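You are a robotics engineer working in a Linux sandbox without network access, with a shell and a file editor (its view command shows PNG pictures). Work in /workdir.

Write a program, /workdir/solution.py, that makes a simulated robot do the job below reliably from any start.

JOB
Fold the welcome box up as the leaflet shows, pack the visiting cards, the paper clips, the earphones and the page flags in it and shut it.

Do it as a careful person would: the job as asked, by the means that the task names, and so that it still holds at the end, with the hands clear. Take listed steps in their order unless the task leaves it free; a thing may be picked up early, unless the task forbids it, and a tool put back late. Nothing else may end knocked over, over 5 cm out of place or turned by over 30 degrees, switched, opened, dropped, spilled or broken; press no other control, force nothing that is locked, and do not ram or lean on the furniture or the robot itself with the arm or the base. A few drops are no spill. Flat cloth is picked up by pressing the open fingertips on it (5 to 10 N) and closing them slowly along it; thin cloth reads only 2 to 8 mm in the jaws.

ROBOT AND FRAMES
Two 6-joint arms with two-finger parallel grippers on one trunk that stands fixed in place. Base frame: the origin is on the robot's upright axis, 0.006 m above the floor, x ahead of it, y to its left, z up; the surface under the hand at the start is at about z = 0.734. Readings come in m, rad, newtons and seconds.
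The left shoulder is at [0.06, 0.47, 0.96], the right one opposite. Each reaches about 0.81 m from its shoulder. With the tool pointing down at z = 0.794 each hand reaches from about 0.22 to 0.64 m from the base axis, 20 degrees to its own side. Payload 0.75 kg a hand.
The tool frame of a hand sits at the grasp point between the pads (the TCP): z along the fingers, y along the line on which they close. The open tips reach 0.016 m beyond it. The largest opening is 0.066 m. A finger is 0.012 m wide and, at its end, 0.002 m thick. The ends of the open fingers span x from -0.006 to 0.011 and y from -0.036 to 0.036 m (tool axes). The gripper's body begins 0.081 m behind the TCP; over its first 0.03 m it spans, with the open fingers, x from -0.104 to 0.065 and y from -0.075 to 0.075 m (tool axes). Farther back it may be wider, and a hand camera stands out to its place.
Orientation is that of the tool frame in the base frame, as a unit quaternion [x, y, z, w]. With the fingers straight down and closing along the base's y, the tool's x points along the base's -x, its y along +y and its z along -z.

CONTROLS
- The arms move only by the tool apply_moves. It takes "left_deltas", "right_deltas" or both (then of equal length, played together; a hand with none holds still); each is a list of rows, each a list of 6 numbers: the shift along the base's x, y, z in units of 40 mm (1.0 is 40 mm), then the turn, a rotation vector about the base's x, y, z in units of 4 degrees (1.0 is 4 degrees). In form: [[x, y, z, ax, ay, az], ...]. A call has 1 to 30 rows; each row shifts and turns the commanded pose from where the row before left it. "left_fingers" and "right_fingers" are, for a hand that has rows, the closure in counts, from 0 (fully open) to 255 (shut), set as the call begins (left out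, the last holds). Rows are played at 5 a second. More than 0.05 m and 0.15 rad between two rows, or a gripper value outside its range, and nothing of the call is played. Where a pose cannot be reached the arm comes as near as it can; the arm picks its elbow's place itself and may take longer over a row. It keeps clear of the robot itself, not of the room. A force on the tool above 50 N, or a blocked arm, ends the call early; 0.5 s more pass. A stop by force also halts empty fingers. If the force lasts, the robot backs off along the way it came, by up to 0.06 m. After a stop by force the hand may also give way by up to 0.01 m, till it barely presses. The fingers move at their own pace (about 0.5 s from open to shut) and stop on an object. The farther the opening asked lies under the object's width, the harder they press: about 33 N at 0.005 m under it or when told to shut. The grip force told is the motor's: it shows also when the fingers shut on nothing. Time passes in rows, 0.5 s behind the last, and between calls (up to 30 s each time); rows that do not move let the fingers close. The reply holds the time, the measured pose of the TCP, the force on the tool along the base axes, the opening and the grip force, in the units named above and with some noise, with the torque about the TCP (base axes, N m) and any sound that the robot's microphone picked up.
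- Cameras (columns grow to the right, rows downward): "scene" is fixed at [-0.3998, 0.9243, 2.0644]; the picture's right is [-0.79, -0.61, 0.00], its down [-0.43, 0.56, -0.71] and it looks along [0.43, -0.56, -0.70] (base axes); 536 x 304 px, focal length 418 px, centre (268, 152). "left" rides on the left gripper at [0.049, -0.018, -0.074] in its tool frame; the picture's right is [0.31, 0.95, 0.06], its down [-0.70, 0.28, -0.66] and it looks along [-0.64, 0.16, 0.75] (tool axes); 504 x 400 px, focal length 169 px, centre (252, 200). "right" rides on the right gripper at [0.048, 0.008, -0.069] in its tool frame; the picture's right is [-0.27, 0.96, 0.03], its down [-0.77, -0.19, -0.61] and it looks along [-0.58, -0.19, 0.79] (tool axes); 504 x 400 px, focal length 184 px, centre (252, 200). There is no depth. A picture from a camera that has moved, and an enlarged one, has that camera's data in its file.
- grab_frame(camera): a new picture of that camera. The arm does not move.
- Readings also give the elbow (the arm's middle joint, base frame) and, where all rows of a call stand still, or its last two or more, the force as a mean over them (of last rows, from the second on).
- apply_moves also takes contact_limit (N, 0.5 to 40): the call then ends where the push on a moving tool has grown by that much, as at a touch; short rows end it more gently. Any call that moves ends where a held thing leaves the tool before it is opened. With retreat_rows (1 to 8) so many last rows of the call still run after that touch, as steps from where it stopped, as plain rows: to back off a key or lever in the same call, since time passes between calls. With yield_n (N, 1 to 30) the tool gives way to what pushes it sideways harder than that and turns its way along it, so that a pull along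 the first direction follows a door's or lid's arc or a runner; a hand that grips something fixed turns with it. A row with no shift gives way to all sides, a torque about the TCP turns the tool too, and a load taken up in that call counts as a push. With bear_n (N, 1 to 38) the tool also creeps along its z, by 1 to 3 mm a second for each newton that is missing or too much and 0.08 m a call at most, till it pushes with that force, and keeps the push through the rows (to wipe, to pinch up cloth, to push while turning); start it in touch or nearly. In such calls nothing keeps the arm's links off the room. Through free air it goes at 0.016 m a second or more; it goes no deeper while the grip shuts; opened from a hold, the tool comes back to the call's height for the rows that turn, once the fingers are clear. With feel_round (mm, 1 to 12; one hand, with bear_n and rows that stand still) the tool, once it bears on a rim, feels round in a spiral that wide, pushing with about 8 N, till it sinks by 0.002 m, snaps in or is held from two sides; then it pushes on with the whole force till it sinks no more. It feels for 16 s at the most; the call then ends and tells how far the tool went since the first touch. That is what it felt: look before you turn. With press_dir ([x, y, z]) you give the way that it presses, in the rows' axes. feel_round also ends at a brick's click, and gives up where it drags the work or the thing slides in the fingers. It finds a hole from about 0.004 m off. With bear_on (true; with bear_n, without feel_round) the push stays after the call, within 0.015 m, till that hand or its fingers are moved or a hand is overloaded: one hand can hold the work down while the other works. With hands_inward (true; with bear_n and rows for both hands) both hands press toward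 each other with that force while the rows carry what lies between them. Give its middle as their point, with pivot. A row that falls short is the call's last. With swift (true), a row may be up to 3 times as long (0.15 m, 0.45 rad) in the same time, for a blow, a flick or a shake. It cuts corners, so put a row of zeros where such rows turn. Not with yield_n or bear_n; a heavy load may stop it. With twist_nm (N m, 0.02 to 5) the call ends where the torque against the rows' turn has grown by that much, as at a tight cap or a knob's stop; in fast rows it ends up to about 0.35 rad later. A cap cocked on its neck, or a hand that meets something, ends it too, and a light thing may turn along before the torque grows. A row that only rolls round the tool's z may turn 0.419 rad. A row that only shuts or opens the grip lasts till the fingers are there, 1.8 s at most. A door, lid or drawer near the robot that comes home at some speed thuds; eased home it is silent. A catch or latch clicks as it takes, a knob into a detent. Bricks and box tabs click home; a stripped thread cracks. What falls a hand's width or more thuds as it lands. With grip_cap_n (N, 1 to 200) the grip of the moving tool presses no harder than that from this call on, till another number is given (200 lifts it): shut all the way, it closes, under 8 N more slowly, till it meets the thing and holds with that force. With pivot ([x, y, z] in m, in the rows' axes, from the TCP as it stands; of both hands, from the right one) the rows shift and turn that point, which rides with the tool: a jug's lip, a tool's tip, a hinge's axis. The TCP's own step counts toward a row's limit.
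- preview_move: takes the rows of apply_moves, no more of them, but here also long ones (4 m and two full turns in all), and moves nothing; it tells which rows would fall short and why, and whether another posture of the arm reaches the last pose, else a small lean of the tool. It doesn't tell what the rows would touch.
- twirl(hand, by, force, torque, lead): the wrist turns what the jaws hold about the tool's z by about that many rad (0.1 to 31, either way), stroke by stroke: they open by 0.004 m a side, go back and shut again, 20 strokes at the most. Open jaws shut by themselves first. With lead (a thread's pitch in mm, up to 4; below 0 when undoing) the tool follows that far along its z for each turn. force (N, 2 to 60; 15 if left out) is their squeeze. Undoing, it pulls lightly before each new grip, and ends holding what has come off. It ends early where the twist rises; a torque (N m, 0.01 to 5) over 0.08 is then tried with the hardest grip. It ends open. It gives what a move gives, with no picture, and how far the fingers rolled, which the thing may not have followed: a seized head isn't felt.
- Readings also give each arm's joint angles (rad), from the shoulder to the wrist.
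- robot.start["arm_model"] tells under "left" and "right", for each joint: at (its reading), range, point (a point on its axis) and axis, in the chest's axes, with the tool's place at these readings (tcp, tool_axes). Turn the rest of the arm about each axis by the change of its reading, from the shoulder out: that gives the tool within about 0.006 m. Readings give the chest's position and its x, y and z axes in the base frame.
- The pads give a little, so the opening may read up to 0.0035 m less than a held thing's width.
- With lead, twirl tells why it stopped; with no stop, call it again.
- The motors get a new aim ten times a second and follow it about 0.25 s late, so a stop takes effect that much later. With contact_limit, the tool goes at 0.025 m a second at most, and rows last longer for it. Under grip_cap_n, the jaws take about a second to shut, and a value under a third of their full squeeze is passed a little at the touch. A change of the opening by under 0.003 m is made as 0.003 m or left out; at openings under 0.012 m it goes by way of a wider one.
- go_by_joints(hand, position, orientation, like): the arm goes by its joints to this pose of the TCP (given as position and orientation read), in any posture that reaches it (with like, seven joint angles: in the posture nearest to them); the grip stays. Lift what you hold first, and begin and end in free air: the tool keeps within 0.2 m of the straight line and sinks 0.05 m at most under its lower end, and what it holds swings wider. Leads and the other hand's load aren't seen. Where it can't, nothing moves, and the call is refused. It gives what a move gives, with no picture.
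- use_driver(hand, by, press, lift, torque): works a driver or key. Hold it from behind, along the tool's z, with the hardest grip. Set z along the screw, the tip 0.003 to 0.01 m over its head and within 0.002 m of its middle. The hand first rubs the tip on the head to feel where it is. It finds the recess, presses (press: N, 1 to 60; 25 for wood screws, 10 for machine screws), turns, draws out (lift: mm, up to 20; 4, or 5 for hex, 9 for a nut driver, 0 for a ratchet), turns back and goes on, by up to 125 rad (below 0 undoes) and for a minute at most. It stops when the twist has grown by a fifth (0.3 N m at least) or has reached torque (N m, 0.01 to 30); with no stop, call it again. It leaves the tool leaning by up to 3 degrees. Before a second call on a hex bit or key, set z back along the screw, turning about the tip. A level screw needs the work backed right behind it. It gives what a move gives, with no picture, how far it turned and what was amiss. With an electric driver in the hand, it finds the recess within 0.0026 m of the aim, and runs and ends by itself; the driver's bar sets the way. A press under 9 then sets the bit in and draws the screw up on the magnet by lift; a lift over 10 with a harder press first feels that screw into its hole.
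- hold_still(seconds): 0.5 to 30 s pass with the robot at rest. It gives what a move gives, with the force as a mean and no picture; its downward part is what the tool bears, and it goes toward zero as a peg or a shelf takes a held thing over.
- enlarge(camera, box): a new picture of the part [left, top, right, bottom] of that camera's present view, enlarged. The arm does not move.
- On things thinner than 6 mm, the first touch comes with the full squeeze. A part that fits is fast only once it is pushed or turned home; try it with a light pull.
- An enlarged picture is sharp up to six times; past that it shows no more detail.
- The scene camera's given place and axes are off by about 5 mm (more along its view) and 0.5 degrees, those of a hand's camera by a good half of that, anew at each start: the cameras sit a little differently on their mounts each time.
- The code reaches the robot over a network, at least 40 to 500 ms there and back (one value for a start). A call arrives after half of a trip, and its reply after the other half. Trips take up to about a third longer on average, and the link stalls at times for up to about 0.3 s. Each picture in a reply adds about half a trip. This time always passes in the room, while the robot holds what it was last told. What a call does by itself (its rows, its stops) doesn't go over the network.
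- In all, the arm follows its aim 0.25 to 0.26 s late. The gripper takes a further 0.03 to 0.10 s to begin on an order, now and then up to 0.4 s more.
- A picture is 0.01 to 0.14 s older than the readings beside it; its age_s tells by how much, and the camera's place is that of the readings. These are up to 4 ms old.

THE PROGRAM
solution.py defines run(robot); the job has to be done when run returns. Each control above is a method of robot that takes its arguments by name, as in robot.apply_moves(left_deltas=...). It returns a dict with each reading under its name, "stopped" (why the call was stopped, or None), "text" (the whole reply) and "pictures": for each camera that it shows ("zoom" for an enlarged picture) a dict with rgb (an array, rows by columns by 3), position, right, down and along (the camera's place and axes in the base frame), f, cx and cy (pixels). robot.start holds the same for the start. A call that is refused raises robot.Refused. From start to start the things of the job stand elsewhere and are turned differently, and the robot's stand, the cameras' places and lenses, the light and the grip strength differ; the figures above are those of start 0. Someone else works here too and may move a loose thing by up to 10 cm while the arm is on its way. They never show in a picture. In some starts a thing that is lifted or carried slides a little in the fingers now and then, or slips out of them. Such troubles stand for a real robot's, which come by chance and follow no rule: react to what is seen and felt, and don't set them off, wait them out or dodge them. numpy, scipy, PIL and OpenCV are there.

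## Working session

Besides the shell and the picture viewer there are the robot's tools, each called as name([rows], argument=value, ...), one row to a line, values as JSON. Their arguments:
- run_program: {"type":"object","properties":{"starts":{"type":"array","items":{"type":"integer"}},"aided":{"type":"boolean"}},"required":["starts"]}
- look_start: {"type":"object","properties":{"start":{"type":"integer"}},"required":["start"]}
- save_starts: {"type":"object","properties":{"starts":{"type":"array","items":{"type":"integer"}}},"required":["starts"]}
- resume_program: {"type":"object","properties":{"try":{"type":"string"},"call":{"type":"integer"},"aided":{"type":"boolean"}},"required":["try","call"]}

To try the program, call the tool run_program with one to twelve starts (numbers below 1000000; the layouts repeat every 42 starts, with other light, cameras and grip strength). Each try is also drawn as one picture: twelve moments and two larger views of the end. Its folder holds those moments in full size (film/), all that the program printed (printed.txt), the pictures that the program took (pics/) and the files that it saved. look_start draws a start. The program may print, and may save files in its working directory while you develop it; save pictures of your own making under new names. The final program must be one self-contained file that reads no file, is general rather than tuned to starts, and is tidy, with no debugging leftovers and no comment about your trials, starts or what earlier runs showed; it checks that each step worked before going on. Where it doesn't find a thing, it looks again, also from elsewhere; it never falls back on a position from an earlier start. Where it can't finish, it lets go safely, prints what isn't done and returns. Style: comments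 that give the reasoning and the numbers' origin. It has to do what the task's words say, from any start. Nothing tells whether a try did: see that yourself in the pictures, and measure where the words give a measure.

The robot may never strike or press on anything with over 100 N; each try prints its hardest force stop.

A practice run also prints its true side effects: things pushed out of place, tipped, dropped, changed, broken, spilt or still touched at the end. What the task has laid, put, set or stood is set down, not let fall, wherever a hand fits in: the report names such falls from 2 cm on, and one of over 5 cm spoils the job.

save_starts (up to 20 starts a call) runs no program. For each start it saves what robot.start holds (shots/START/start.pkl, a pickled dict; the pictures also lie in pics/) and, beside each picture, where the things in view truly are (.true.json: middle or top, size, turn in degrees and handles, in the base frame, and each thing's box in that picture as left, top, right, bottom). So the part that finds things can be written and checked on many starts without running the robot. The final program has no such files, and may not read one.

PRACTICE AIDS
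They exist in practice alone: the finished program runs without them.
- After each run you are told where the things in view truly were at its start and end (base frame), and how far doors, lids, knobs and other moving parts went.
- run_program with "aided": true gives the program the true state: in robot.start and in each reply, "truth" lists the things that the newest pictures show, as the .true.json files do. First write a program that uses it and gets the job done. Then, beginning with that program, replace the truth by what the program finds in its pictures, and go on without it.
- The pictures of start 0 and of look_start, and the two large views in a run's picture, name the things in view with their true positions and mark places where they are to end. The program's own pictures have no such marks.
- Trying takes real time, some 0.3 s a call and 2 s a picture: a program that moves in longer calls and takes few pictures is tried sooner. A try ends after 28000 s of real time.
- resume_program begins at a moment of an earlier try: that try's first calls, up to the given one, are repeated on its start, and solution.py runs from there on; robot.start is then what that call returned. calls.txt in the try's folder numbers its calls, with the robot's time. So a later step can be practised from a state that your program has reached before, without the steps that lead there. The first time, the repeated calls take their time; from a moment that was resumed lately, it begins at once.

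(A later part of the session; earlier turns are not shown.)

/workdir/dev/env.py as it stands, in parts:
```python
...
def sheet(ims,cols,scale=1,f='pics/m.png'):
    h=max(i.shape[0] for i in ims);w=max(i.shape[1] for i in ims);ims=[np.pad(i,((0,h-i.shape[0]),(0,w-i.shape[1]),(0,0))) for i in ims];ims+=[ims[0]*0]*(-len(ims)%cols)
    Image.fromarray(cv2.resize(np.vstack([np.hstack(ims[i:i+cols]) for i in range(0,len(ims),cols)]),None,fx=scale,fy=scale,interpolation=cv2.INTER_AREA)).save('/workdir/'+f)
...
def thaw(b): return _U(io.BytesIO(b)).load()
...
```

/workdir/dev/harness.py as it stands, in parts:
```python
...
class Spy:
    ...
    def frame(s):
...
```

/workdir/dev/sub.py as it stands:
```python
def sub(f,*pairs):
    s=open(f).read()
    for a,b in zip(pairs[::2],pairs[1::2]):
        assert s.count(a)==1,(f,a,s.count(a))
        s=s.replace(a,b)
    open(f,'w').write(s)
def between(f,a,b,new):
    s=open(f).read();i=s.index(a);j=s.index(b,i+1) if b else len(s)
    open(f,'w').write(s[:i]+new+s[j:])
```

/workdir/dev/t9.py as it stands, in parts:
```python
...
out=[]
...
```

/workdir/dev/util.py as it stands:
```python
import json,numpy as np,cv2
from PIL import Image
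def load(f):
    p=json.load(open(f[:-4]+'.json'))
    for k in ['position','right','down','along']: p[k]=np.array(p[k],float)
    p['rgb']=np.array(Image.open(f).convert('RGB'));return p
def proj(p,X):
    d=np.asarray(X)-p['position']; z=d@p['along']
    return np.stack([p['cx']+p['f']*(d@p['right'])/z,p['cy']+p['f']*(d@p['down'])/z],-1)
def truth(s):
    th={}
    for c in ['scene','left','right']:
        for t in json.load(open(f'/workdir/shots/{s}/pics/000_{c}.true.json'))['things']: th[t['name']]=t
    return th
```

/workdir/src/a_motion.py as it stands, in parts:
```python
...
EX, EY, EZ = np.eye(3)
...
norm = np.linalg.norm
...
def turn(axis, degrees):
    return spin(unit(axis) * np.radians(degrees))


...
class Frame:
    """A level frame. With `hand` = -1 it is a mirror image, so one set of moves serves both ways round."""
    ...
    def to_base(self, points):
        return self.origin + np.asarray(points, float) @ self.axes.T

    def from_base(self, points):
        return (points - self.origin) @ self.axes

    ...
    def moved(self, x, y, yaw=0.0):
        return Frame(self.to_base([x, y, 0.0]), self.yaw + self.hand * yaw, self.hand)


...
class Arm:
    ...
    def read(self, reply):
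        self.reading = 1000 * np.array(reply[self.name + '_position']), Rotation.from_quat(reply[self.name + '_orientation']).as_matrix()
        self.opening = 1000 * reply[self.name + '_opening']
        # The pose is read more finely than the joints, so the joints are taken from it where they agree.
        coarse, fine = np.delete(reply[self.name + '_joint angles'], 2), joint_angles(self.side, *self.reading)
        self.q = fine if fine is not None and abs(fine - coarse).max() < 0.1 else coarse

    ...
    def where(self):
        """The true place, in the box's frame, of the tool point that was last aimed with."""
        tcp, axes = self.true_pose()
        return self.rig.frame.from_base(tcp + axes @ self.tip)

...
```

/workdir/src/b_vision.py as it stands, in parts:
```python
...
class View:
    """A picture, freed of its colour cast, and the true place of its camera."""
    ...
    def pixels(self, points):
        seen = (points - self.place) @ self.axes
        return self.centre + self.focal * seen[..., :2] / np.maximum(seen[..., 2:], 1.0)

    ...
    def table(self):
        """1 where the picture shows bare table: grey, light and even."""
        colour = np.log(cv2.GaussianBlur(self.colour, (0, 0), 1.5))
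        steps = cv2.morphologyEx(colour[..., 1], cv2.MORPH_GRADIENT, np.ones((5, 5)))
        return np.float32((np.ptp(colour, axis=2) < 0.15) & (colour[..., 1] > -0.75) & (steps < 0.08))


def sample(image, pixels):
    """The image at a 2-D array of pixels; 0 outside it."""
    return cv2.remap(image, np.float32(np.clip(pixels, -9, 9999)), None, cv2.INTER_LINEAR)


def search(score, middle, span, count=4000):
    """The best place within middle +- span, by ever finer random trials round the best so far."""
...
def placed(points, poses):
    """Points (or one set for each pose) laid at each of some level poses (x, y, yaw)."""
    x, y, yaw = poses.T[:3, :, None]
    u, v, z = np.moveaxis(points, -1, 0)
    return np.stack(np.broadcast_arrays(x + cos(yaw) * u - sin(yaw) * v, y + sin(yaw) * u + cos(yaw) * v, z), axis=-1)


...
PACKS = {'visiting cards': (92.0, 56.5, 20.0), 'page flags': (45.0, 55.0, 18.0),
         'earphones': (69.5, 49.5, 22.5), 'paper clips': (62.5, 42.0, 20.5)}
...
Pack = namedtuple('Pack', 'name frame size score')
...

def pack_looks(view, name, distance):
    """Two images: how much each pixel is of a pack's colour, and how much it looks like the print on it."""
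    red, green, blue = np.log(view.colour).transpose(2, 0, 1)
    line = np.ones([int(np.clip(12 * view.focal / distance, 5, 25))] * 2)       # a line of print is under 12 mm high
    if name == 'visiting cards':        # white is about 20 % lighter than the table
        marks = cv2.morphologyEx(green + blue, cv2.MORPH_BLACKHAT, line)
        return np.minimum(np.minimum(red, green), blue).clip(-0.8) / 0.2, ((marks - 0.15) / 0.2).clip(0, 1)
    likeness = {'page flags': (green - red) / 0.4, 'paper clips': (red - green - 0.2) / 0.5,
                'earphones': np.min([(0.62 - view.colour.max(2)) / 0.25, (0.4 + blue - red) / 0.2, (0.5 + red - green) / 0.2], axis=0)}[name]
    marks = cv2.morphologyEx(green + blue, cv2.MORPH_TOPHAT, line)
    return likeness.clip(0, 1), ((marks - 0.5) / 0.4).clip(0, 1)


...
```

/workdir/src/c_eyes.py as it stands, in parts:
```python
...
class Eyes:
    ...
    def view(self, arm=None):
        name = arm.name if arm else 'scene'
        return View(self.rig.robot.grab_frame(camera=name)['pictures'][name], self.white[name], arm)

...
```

View /workdir/pics/m.png

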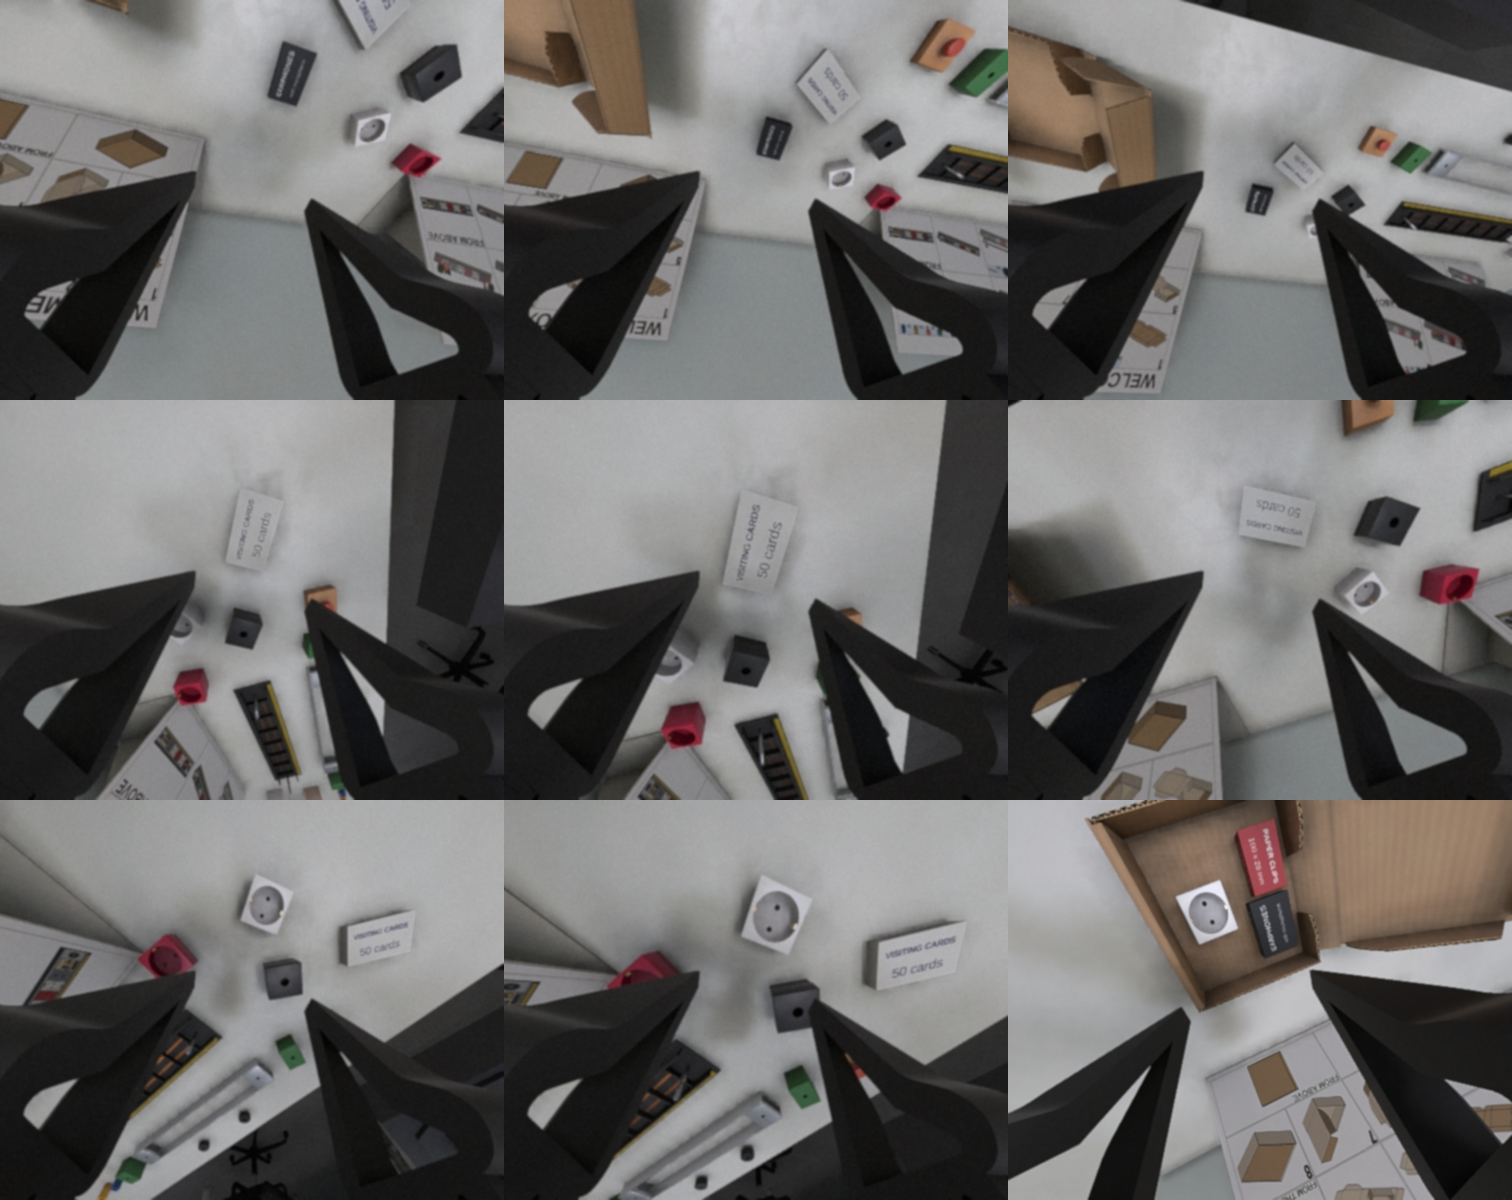

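```bash
cd /workdir
cat > dev/t16.py <<'EOF'
exec(open('dev/env.py').read())
import os
old=pickle.load(open('pk.pkl','rb')) if os.path.exists('pk.pkl') else []
have={o['run'] for o in old}
for d in sorted(sum([glob.glob('runs/%s*'%a) for a in sys.argv[1:]],[])):
    run=d[5:]
    if run in have or not os.path.exists(d+'/state.pkl'): continue
    F=sorted(glob.glob(d+'/pics/*.png'),key=lambda f:int(f.split('/')[-1].split('_')[0]));A=pickle.load(open(d+'/state.pkl','rb'))[1];F=F[-len(A):]
    for f,r in zip(F,A):
        c=r['caller']
        if not('survey' in c or 'take' in c or 'inspect' in c): continue
        j=thaw(r['job'])
        if 'inspect' in c and not (j.packer.slots and r['ang']['BW']<50): continue
        (cam,p),=r['reply']['pictures'].items(); p['rgb']=np.array(Image.open(f).convert('RGB')); arm={a.name:a for a in j.rig.arms}[cam]; v=View(p,j.eyes.white[cam],arm); del p['rgb']
        old.append(dict(run=run,n=r['n'],kind='survey' if 'survey' in c else 'take' if 'take' in c else 'box',file=f,pic=p,white=j.eyes.white[cam],place=v.place,axes=v.axes,side=arm.side,box=(j.rig.frame.origin,j.rig.frame.yaw),
            truth={k:(1000*np.array(t['centre']),t['yaw'],1000*np.array(t['size'])) for k,t in r['th'].items() if k in PACKS}))
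    print(run,end=' ')
pickle.dump(old,open('pk.pkl','wb'));print(len(old))
EOF
python3 dev/t16.py 068 072 073 074 2>&1 | tail -n 3
cat > dev/pk.py <<'EOF'
exec(open('dev/env.py').read())
DATA=pickle.load(open('pk.pkl','rb'))
def load(d):
    v=View({**d['pic'],'rgb':np.array(Image.open(d['file']).convert('RGB'))},d['white']); v.place,v.axes=d['place'],d['axes']; return v
def tframe(d,name):
    c,yaw,s=d['truth'][name]; return Frame([c[0],c[1],d['box'][0][2]+(3 if norm(c[:2]-d['box'][0][:2])<90 else 0)],yaw),s
def rect(v,f,s,k=1.5,w=150,h=100,im=None):
    X,Y=np.meshgrid(np.linspace(-k/2,k/2,w)*s[0],np.linspace(k/2,-k/2,h)*s[1])
    return sample(v.colour if im is None else im,v.pixels(f.to_base(np.stack([X,Y,0*X+s[2]],-1))))
EOF
cat > /tmp/t.py <<'EOF'
exec(open('dev/pk.py').read())
ims=[]
for name in PACKS:
    row={}
    for d in DATA:
        if d['kind']=='take' and name in d['truth']:
            f,s=tframe(d,name)
            if norm(f.origin-d['place'])<200 and d['run'][4:] not in row: row[d['run'][4:]]=np.uint8(np.clip(rect(load(d),f,s)*190,0,255))
    r=list(row.values())[:9]; ims+=r+[r[0]*0]*(9-len(r))
sheet(ims,9)
EOF
python3 /tmp/t.py
```

```text
068_start0 068_start16 068_start2 068_start3 068_start5 072_start1 072_start10 072_start16 072_start4 072_start6 072_start7 072_start8 073_start1 073_start10 073_start4 073_start8 074_start1 074_start4 632
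```

View /workdir/pics/m.png

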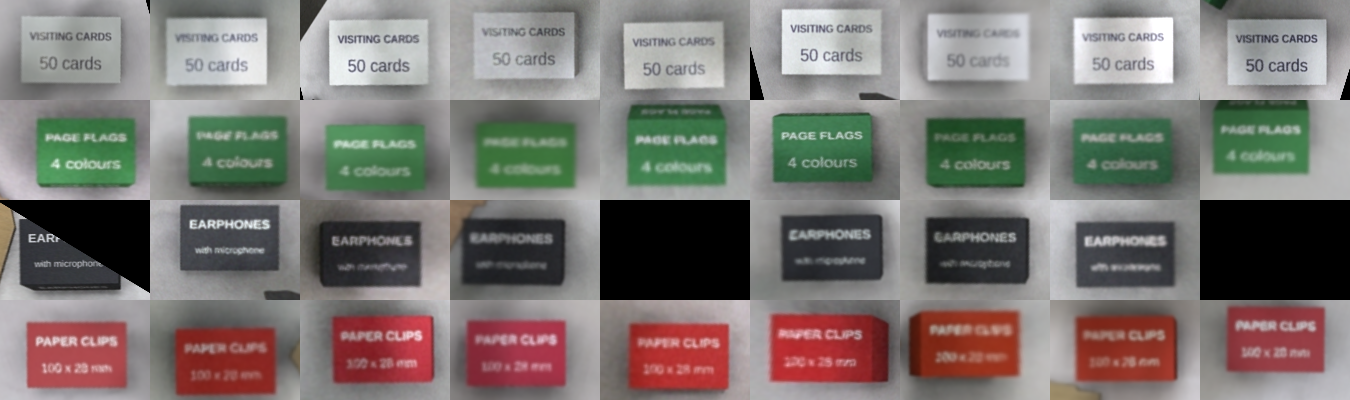

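```bash
cd /workdir && cp src/b_vision.py /tmp/b_old.py && cat > /tmp/ed.py <<'EOF'
exec(open('dev/sub.py').read())
A,B,C,D,E=['src/%s.py'%n for n in ('a_motion','b_vision','c_eyes','d_fold','e_pack')]
between(B,"SIDES = np.array([EX",None,'''

def print_pattern(name, x, y):
    """The two lines of print on a pack's top, blurred; x and y count from its middle, in parts of its size.

    Their places and weights are measured from pictures of the packs, rectified to their tops.
    """
    u, v = (y, x) if name == 'page flags' else (x, y)
    half, weight = {'visiting cards': (0.32, 0.75), 'page flags': (0.36, 0.7), 'earphones': (0.36, 0.5), 'paper clips': (0.35, 0.6)}[name]
    lines = (0.2, 0.42, 1.0), (-0.205, half, weight)
    pattern = sum(weight * np.exp(-0.5 * ((v - middle) / 0.06) ** 2) * ((half - abs(u)) / 0.08 + 0.5).clip(0, 1) for middle, half, weight in lines)
    return np.float32((pattern - pattern.mean()) / pattern.std())


def pack_looks(view, name):
    """Two images: how much each pixel is of a pack's colour, and one in which its print stands out."""
    red, green, blue = np.log(view.colour).transpose(2, 0, 1)
    darkest, lightest = np.min([red, green, blue], axis=0), np.max([red, green, blue], axis=0)
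    # In shadow the white pack is as grey as the table: only its dark print tells it.
    likeness = {'visiting cards': np.minimum(darkest + 1.0, 0.3 + darkest - lightest), 'page flags': green - red - 0.1,
                'earphones': np.minimum(-0.45 - lightest, 0.45 + darkest - lightest), 'paper clips': red - green - 0.45}[name]
    return (likeness / 0.1).clip(0, 1), -darkest if name == 'visiting cards' else darkest / 2


def find_pack(views, name, frame, span):
    """The place within +- `span` of `frame` where a pack's print is seen best on its colour.

    The score is the correlation with the print. Blocks of the same colours lie about, but they have none.
    """
    size, looks = np.array(PACKS[name]), [(view, *pack_looks(view, name)) for view in views]

    def merit(covariance, variance, likeness):
        return covariance / np.sqrt(abs(variance) + 0.015 ** 2) * (likeness / 0.6).clip(0, 1)       # the grain is about 1.5 %

    def scan(yaw):
        """The best place at one yaw, from the pictures rectified to 2 mm a pixel."""
        x, y = (np.arange(-half, half, 2.0) for half in abs(turn(EZ, yaw)[:2, :2]) @ span + size[:2] / 2)
        points = placed(np.dstack(np.meshgrid(x, y, size[2])), np.array([(0, 0, yaw)]))
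        # The pattern keeps 3 mm inside the rim, over which the blur reaches.
        pattern = print_pattern(name, *np.meshgrid(*[np.arange(-(side - 6) // 4 + 1, (side - 6) // 4 + 1) * 2 / side for side in size[:2]]))
        scores, window = 0, pattern.shape[::-1]
        for view, *images in looks:
            pixels = view.pixels(frame.to_base(points))
            likeness, ink = (sample(image, pixels) for image in images)
            variance = cv2.blur(ink ** 2, window) - cv2.blur(ink, window) ** 2
            scores = scores + merit(cv2.filter2D(ink, -1, pattern / pattern.size), variance, cv2.blur(likeness, window))
        scores = np.where((abs(points[..., :2]) <= span).all(2), scores, -9)
        return scores.max(), *points.reshape(-1, 3)[scores.argmax(), :2], yaw

    top = np.array([(x, y, 1.0) for x in np.linspace(-0.46, 0.46, 30) for y in np.linspace(-0.46, 0.46, 30)])
    wanted = print_pattern(name, top[:, 0], top[:, 1])

    def score(poses):
        """For poses (x, y, yaw, stretch along x and y)."""
        points, scores = frame.to_base(placed(top * size * np.insert(poses[:, None, 3:], 2, 1, axis=2), poses)), 0
        for view, *images in looks:
            pixels = view.pixels(points)
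            likeness, ink = (sample(image, pixels) for image in images)
            scores = scores + merit(ink @ wanted / len(top), ink.var(1), likeness.mean(1))
        return scores / len(looks)

    _, *rough = max(map(scan, range(0, 360, 12)))
    best, found = search(score, [*rough, 1, 1], (3, 3, 8, 0.11, 0.11), 1000)
    return Pack(name, frame.moved(*best[:3]), size * [*best[3:], 1], found)
''')
EOF
python3 /tmp/ed.py; cat > dev/t17.py <<'EOF'
exec(open('dev/pk.py').read())
kind,every=sys.argv[1],int(sys.argv[2]); R=[]; t0=time.time()
for i,d in enumerate([d for d in DATA if d['kind']==kind][::every]):
    v=load(d); z=d['box'][0][2]
    for name in d['truth']:
        f,s=tframe(d,name)
        if kind=='survey': g,span=Frame([v.place[0]+110,350*d['side'],z]),(170,260)
        elif kind=='box': g,span=Frame(d['box'][0]+3*EZ,d['box'][1]),(65,60)
        else:
            if norm((f.origin-v.place)[:2])>130: continue
            g,span=Frame(f.origin),(130,130)
        p=find_pack([v],name,g,span); e=(p.frame.origin-f.origin)[:2]; px=v.pixels(f.origin+20*EZ)
        R.append(dict(run=d['run'],n=d['n'],name=name,hit=norm(e)<18,there=(abs(g.from_base(f.origin)[:2])<span).all(),score=p.score,e=e,yaw=(p.frame.yaw-f.yaw+45)%90-45,ds=np.sort(p.size[:2])-np.sort(s[:2]),px=px,at=v.pixels(p.frame.origin+20*EZ)))
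pickle.dump(R,open('/tmp/r_%s.pkl'%kind,'wb')); print('s/call %.2f'%((time.time()-t0)/len(R)))
for name in PACKS:
    H=[r for r in R if r['name']==name and r['hit']]; M=sorted([r for r in R if r['name']==name and not r['hit']],key=lambda r:-r['score'])
    print(name[-5:],len(H),'hits',(100*np.percentile([r['score'] for r in H],[0,5,20,50])).round(),'yaw sd %.1f'%np.std([r['yaw'] for r in H]),'size',np.mean([r['ds'] for r in H],0),np.std([r['ds'] for r in H],0),'false',['%.2f %s:%d'%(r['score'],r['run'].replace('_start','/'),r['n']) for r in M[:4]])
EOF
(timeout 550 python3 dev/t17.py take 1 > /tmp/o1 &  timeout 550 python3 dev/t17.py box 1 > /tmp/o2; wait); cat /tmp/o1 /tmp/o2
```

```text
s/call 0.85
cards 20 hits [62. 62. 63. 68.] yaw sd 0.7 size [-0.2 -2.3] [0.8 4.6] false ['0.83 074/4:768', '0.80 074/4:766', '0.77 068/5:63', '0.75 068/5:749']
flags 96 hits [78. 82. 86. 87.] yaw sd 0.4 size [-0.5 -7.9] [0.4 3.7] false []
hones 30 hits [34. 45. 76. 88.] yaw sd 3.5 size [-2.1 -2.3] [0.9 3.3] false ['0.52 072/8:471', '0.50 072/8:338', '0.49 072/8:566', '0.48 072/8:361']
clips 28 hits [17. 23. 80. 88.] yaw sd 10.4 size [-1.4 -1.8] [1.4 2.5] false ['0.23 068/0:63', '0.15 068/0:78', '0.06 074/1:717', '0.00 068/5:749']
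s/call 0.69
cards 44 hits [45. 53. 58. 68.] yaw sd 0.4 size [-1.1 -5.4] [1.1 3.5] false ['0.49 072/10:1064', '0.49 072/10:1240', '0.49 072/10:1108', '0.48 072/10:1054']
flags 44 hits [45. 45. 76. 89.] yaw sd 1.4 size [-0.8 -2.5] [1.6 2.8] false ['0.00 068/0:792', '0.00 068/0:794', '0.00 068/2:664', '0.00 068/2:666']
hones 38 hits [85. 86. 88. 92.] yaw sd 0.4 size [-1.6 -1.1] [0.7 1.3] false ['0.46 072/7:733', '0.39 072/16:582', '0.39 074/1:771', '0.39 072/7:705']
clips 30 hits [84. 84. 86. 92.] yaw sd 0.6 size [0.1 0.1] [0.5 1.3] false ['0.00 068/0:792', '0.00 072/16:651', '0.00 072/16:557', '0.00 068/2:664']
```

```bash
cd /workdir && cat > /tmp/ed.py <<'EOF'
exec(open('dev/sub.py').read())
A,B,C,D,E=['src/%s.py'%n for n in ('a_motion','b_vision','c_eyes','d_fold','e_pack')]
sub(B,'def pack_looks(view, name):','def pack_looks(view, name, distance):','pack_looks(view, name))','pack_looks(view, name, view.place[2] - frame.origin[2]))',
'''    return (likeness / 0.1).clip(0, 1), -darkest if name == 'visiting cards' else darkest / 2
''','''    scale = view.focal / distance
    # A line of print is under 14 mm high, and blurred by 2 mm its letters run together.
    ink = cv2.morphologyEx(-darkest if name == 'visiting cards' else darkest / 2, cv2.MORPH_TOPHAT, np.ones([int(7 * scale) * 2 + 3] * 2))
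    return (likeness / 0.1).clip(0, 1), cv2.GaussianBlur(ink, (0, 0), 2 * scale)
''','/ 0.06) ** 2)','/ 0.07) ** 2)','/ 0.08 + 0.5)','/ 0.1 + 0.5)','np.linspace(-0.46, 0.46, 30) for y in np.linspace(-0.46, 0.46, 30)','np.linspace(-0.5, 0.5, 24) for y in np.linspace(-0.45, 0.45, 18)')
EOF
python3 /tmp/ed.py; (timeout 550 python3 dev/t17.py take 1 > /tmp/o1 &  timeout 550 python3 dev/t17.py box 1 > /tmp/o2; wait); cat /tmp/o1 /tmp/o2
cat > dev/t18.py <<'EOF'
exec(open('dev/pk.py').read())
ims=[]
for kind in sys.argv[1:]:
    R=pickle.load(open('/tmp/r_%s.pkl'%kind,'rb'))
    sel=sorted([r for r in R if not r['hit'] and r['name'][0]=='v'],key=lambda r:-r['score'])[:4]+sorted([r for r in R if not r['hit'] and r['name'][0]!='v'],key=lambda r:-r['score'])[:3]+sorted([r for r in R if r['hit']],key=lambda r:r['score'])[:3]
    for r in sel:
        d=[d for d in DATA if d['run']==r['run'] and d['n']==r['n']][0]; im=np.pad(np.uint8(np.clip(load(d).colour*190,0,255)),((200,200),(200,200),(0,0))); u,v=np.clip(r['at'].round().astype(int),-100,500)+200
        im=cv2.resize(im[v-50:v+50,u-50:u+50],(140,140)); cv2.putText(im,'%s %s%.2f'%(r['name'][-5:],'+' if r['hit'] else '-',r['score']),(2,12),0,.45,(255,255,0)); ims.append(im)
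sheet(ims,10)
EOF
python3 dev/t18.py take box
```

```text
s/call 0.41
cards 50 hits [74. 83. 87. 89.] yaw sd 0.4 size [ 0.5 -4.3] [0.5 1.6] false ['0.90 068/5:63', '0.88 072/16:560', '0.87 074/4:768', '0.86 068/3:654']
flags 96 hits [91. 93. 94. 95.] yaw sd 0.3 size [ 0.5 -7.3] [0.5 4.5] false []
hones 95 hits [82. 84. 85. 92.] yaw sd 0.4 size [-3.2 -0.1] [1.3 1.4] false ['0.94 068/5:101', '0.85 068/3:65', '0.74 068/5:103', '0.58 068/3:654']
clips 28 hits [33. 53. 96. 97.] yaw sd 1.7 size [ 0.2 -0.7] [1.2 2.3] false ['0.35 068/0:65', '0.29 068/0:78', '0.18 074/1:717', '0.00 068/5:749']
s/call 0.28
cards 49 hits [80. 87. 88. 90.] yaw sd 0.4 size [ 0.7 -4.2] [0.9 1.8] false ['0.89 074/1:746', '0.88 068/0:794', '0.85 072/16:613', '0.84 072/7:735']
flags 44 hits [38. 72. 88. 90.] yaw sd 0.7 size [-1.3 -1. ] [1.1 1.8] false ['0.00 068/0:792', '0.00 068/0:794', '0.00 068/2:664', '0.00 068/2:666']
hones 38 hits [94. 94. 95. 96.] yaw sd 0.4 size [-2.  -1.2] [0.9 0.9] false ['0.50 072/7:733', '0.48 072/7:705', '0.43 074/1:771', '0.37 068/2:666']
clips 30 hits [85. 90. 94. 95.] yaw sd 0.6 size [ 0.1 -1.1] [0.7 1.5] false ['0.00 068/0:792', '0.00 072/16:651', '0.00 072/16:557', '0.00 068/2:664']
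```

View /workdir/pics/m.png

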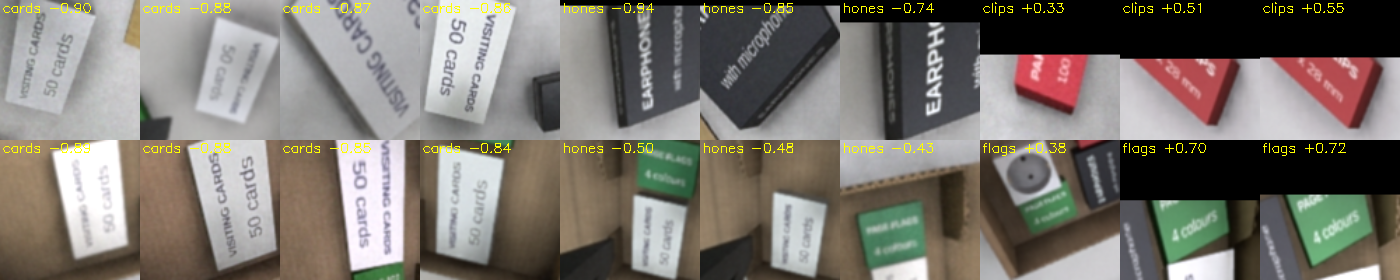

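```bash
cd /workdir && cat > /tmp/ed.py <<'EOF'
exec(open('dev/sub.py').read())
A,B,C,D,E=['src/%s.py'%n for n in ('a_motion','b_vision','c_eyes','d_fold','e_pack')]
between(B,"def pack_looks",None,'''def pack_looks(view, name, distance):
    """Three images: where a pack's colour is, one that steps down by 1 at its rim, and one in which its print stands out."""
    red, green, blue = colour = np.log(view.colour).transpose(2, 0, 1)
    darkest, lightest, white, scale = colour.min(0), colour.max(0), name == 'visiting cards', view.focal / distance
    likeness = {'visiting cards': np.minimum(darkest + 1.0, 0.3 + darkest - lightest) / 0.1, 'page flags': (green - red) / 0.4,
                'earphones': np.minimum((-0.45 - lightest) / 0.5, (0.5 + darkest - lightest) / 0.15),
                'paper clips': (red - green - 0.25) / 0.5}[name].clip(0, 1)
    # A line of print is under 14 mm high, and blurred by 2 mm its letters run together.
    line = np.ones([int(7 * scale) * 2 + 3] * 2)
    ink = cv2.GaussianBlur(cv2.morphologyEx(-darkest if white else darkest / 2, cv2.MORPH_TOPHAT, line), (0, 0), 2 * scale)
    # In shadow the white pack is as grey as the table, and only some 10 % lighter than its own sides.
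    return cv2.morphologyEx(likeness, cv2.MORPH_CLOSE, line), darkest / 0.1 if white else likeness, ink


def print_match(covariance, variance, colour):
    """The correlation with the print, allowing for a grain of 1.5 %, as far as it lies on the right colour."""
    return covariance / np.sqrt(abs(variance) + 0.015 ** 2) * (colour / 0.7).clip(0, 1)


def scan_for_print(looks, name, frame, span):
    """Tries every place within +- `span` of `frame` in steps of 2 mm and 12 degrees; gives the best."""
    size, best = np.array(PACKS[name]), []
    pattern = print_pattern(name, *np.meshgrid(*[np.arange(-int(0.23 * side), int(0.23 * side) + 1) * 2 / side for side in size[:2]]))
    window = pattern.shape[::-1]
    for yaw in range(0, 180, 12):
        x, y = (np.arange(-half, half, 2.0) for half in abs(turn(EZ, yaw)[:2, :2]) @ span + size[:2] / 2)
        points, scores = placed(np.dstack(np.meshgrid(x, y, size[2])), np.array([(0, 0, yaw)])), 0
        for view, colour, _, ink in looks:
            pixels = view.pixels(frame.to_base(points))
            colour, ink = sample(colour, pixels), sample(ink, pixels)
            covariance = np.maximum(*[cv2.filter2D(ink, -1, either / pattern.size) for either in (pattern, pattern[::-1, ::-1])])
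            scores = scores + print_match(covariance, cv2.blur(ink ** 2, window) - cv2.blur(ink, window) ** 2, cv2.blur(colour, window))
        scores = np.where((abs(points[..., :2]) <= span).all(2), scores, -9)
        best.append((scores.max(), *points.reshape(-1, 3)[scores.argmax(), :2], yaw))
    return frame.moved(*max(best)[1:])


def find_pack(views, name, frame, span):
    """The likeliest place of a pack near `frame`: it has its print on top, and its colour ends at all four sides.

    Blocks of the same colours lie about, but they are smaller and carry no print.
    """
    size, looks = np.array(PACKS[name]), [(view, *pack_looks(view, name, view.place[2] - frame.origin[2])) for view in views]
    frame, out = scan_for_print(looks, name, frame, span), np.repeat([EX, EY, -EX, -EY], 6, axis=0)
    rim = (out + np.tile(np.linspace(-0.8, 0.8, 6), 4)[:, None] * np.cross(EZ, out)) / 2
    top = np.array([(x, y, 1.0) for x in np.linspace(-0.46, 0.46, 16) for y in np.linspace(-0.42, 0.42, 14)])
    pattern = print_pattern(name, top[:, 0], top[:, 1])

    def evidence(poses, view, colour, steps, ink):
        def at(image, points):
            return sample(image, view.pixels(frame.to_base(placed(points, poses))))

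        sizes = size * np.insert(poses[:, None, 3:], 2, 1, axis=2)
        foot, ink = placed(rim * sizes, poses), at(ink, top * sizes)
        # Where the camera sees a side face, the colour ends at the foot; white sides are as grey as the table.
        facing = ((frame.from_base(view.place) - foot) * (placed(rim * sizes + out, poses) - foot)).sum(2, keepdims=True) > 0
        edge = rim * sizes + size[2] * EZ * ((name == 'visiting cards') | ~facing)
        # The offset of 99 makes a step that reaches outside the picture count as none.
        ends = np.mean([(at(steps + 99, edge - margin * out) - at(steps - 99, edge + margin * out) - 198).clip(0, 1) for margin in (1, 3)], axis=(0, 2))
        covariance = np.maximum(ink @ pattern, ink @ pattern[::-1]) / len(top)
        return print_match(covariance, ink.var(1), at(colour, top[::5] * sizes).mean(1)) * (0.5 + 0.5 * ends)

    def score(poses):
        return np.mean([evidence(poses, *look) for look in looks], axis=0)

    # The scan may have taken a side face for one of the lines, which puts it up to 26 mm off.
    rough, _ = search(score, [0, 0, 0, 1, 1], (26, 26, 8, 0, 0), 1500)
    best, merit = search(score, rough, (3, 3, 4, 0.12, 0.12), 500)
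    return Pack(name, frame.moved(*best[:3]), size * [*best[3:], 1], merit)
''')
EOF
python3 /tmp/ed.py; sed -i 's/if norm((f.origin-v.place)\[:2\])>130: continue/if norm((f.origin-v.place)[:2])>130 or (abs(v.pixels(f.origin)-v.centre)>[150,140]).any(): continue/' dev/t17.py; (timeout 570 python3 dev/t17.py take 1 > /tmp/o1 &  timeout 570 python3 dev/t17.py box 1 > /tmp/o2; wait); cat /tmp/o1 /tmp/o2
```

```text
s/call 0.46
cards 50 hits [80. 81. 87. 89.] yaw sd 0.4 size [ 0.8 -0.4] [0.7 0.7] false []
flags 96 hits [82. 83. 84. 84.] yaw sd 0.4 size [-0.5 -7.9] [0.3 4.5] false []
hones 94 hits [70. 71. 72. 73.] yaw sd 0.5 size [-3.3 -0. ] [2. 1.] false []
clips 25 hits [90. 90. 91. 92.] yaw sd 0.5 size [-0.2 -1.2] [0.5 0.9] false []
s/call 0.38
cards 59 hits [64. 66. 87. 90.] yaw sd 0.4 size [ 1.1 -1.8] [0.9 3.4] false ['0.60 072/10:1106', '0.44 074/4:826', '0.43 074/4:795', '0.41 074/4:912']
flags 43 hits [47. 55. 71. 81.] yaw sd 0.5 size [-1.2 -0.7] [1.4 1.3] false ['0.41 074/4:912', '0.05 074/4:883', '0.05 074/4:824', '0.05 074/4:885']
hones 38 hits [42. 44. 54. 66.] yaw sd 0.7 size [2.5 0.4] [1.8 2.4] false ['0.34 072/16:613', '0.32 068/2:664', '0.29 072/10:729', '0.28 072/7:733']
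clips 30 hits [71. 72. 76. 84.] yaw sd 0.6 size [ 1.2 -0.4] [1.4 2.1] false ['0.04 068/0:794', '0.02 068/0:792', '0.02 074/4:761', '0.02 074/4:793']
```

```bash
cd /workdir && export OMP_NUM_THREADS=1 OPENBLAS_NUM_THREADS=1; python3 - <<'EOF'
import pickle
D=pickle.load(open('pk.pkl','rb')); seen={}; out=[]
for d in D:
    if d['kind']=='survey':
        k=(d['run'][4:],d['side'],round(d['place'][0]/50),round(d['place'][1]/50),tuple(round(v/40) for n in sorted(d['truth']) for v in d['truth'][n][0][:2] if d['truth'][n][0][1]*d['side']>0),d['n']>500)
        if k in seen: continue
        seen[k]=1
    out.append(d)
pickle.dump(out,open('pk.pkl','wb')); print(sum(d['kind']=='survey' for d in out))
EOF
python3 dev/t17.py survey 1 > /tmp/o3; cat /tmp/o3
```

```text
186
s/call 0.58
cards 77 hits [51. 77. 86. 91.] yaw sd 0.4 size [ 0.8 -0.9] [1.9 2.7] false ['0.55 068/0:764', '0.55 068/0:58', '0.54 068/2:53', '0.54 068/0:766']
flags 74 hits [18. 37. 68. 78.] yaw sd 2.4 size [-0.7 -2.4] [1.1 3.2] false ['0.33 074/1:700', '0.32 072/1:86', '0.32 072/6:584', '0.31 072/6:53']
hones 69 hits [44. 73. 82. 87.] yaw sd 0.6 size [-1.3 -1.5] [1.  1.3] false ['0.41 072/1:123', '0.41 068/3:49', '0.40 068/5:737', '0.40 068/3:126']
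clips 75 hits [ 4. 47. 68. 82.] yaw sd 1.5 size [-1.4 -2.8] [1. 2.] false ['0.44 068/0:103', '0.43 068/0:49', '0.34 068/2:49', '0.34 072/16:541']
```

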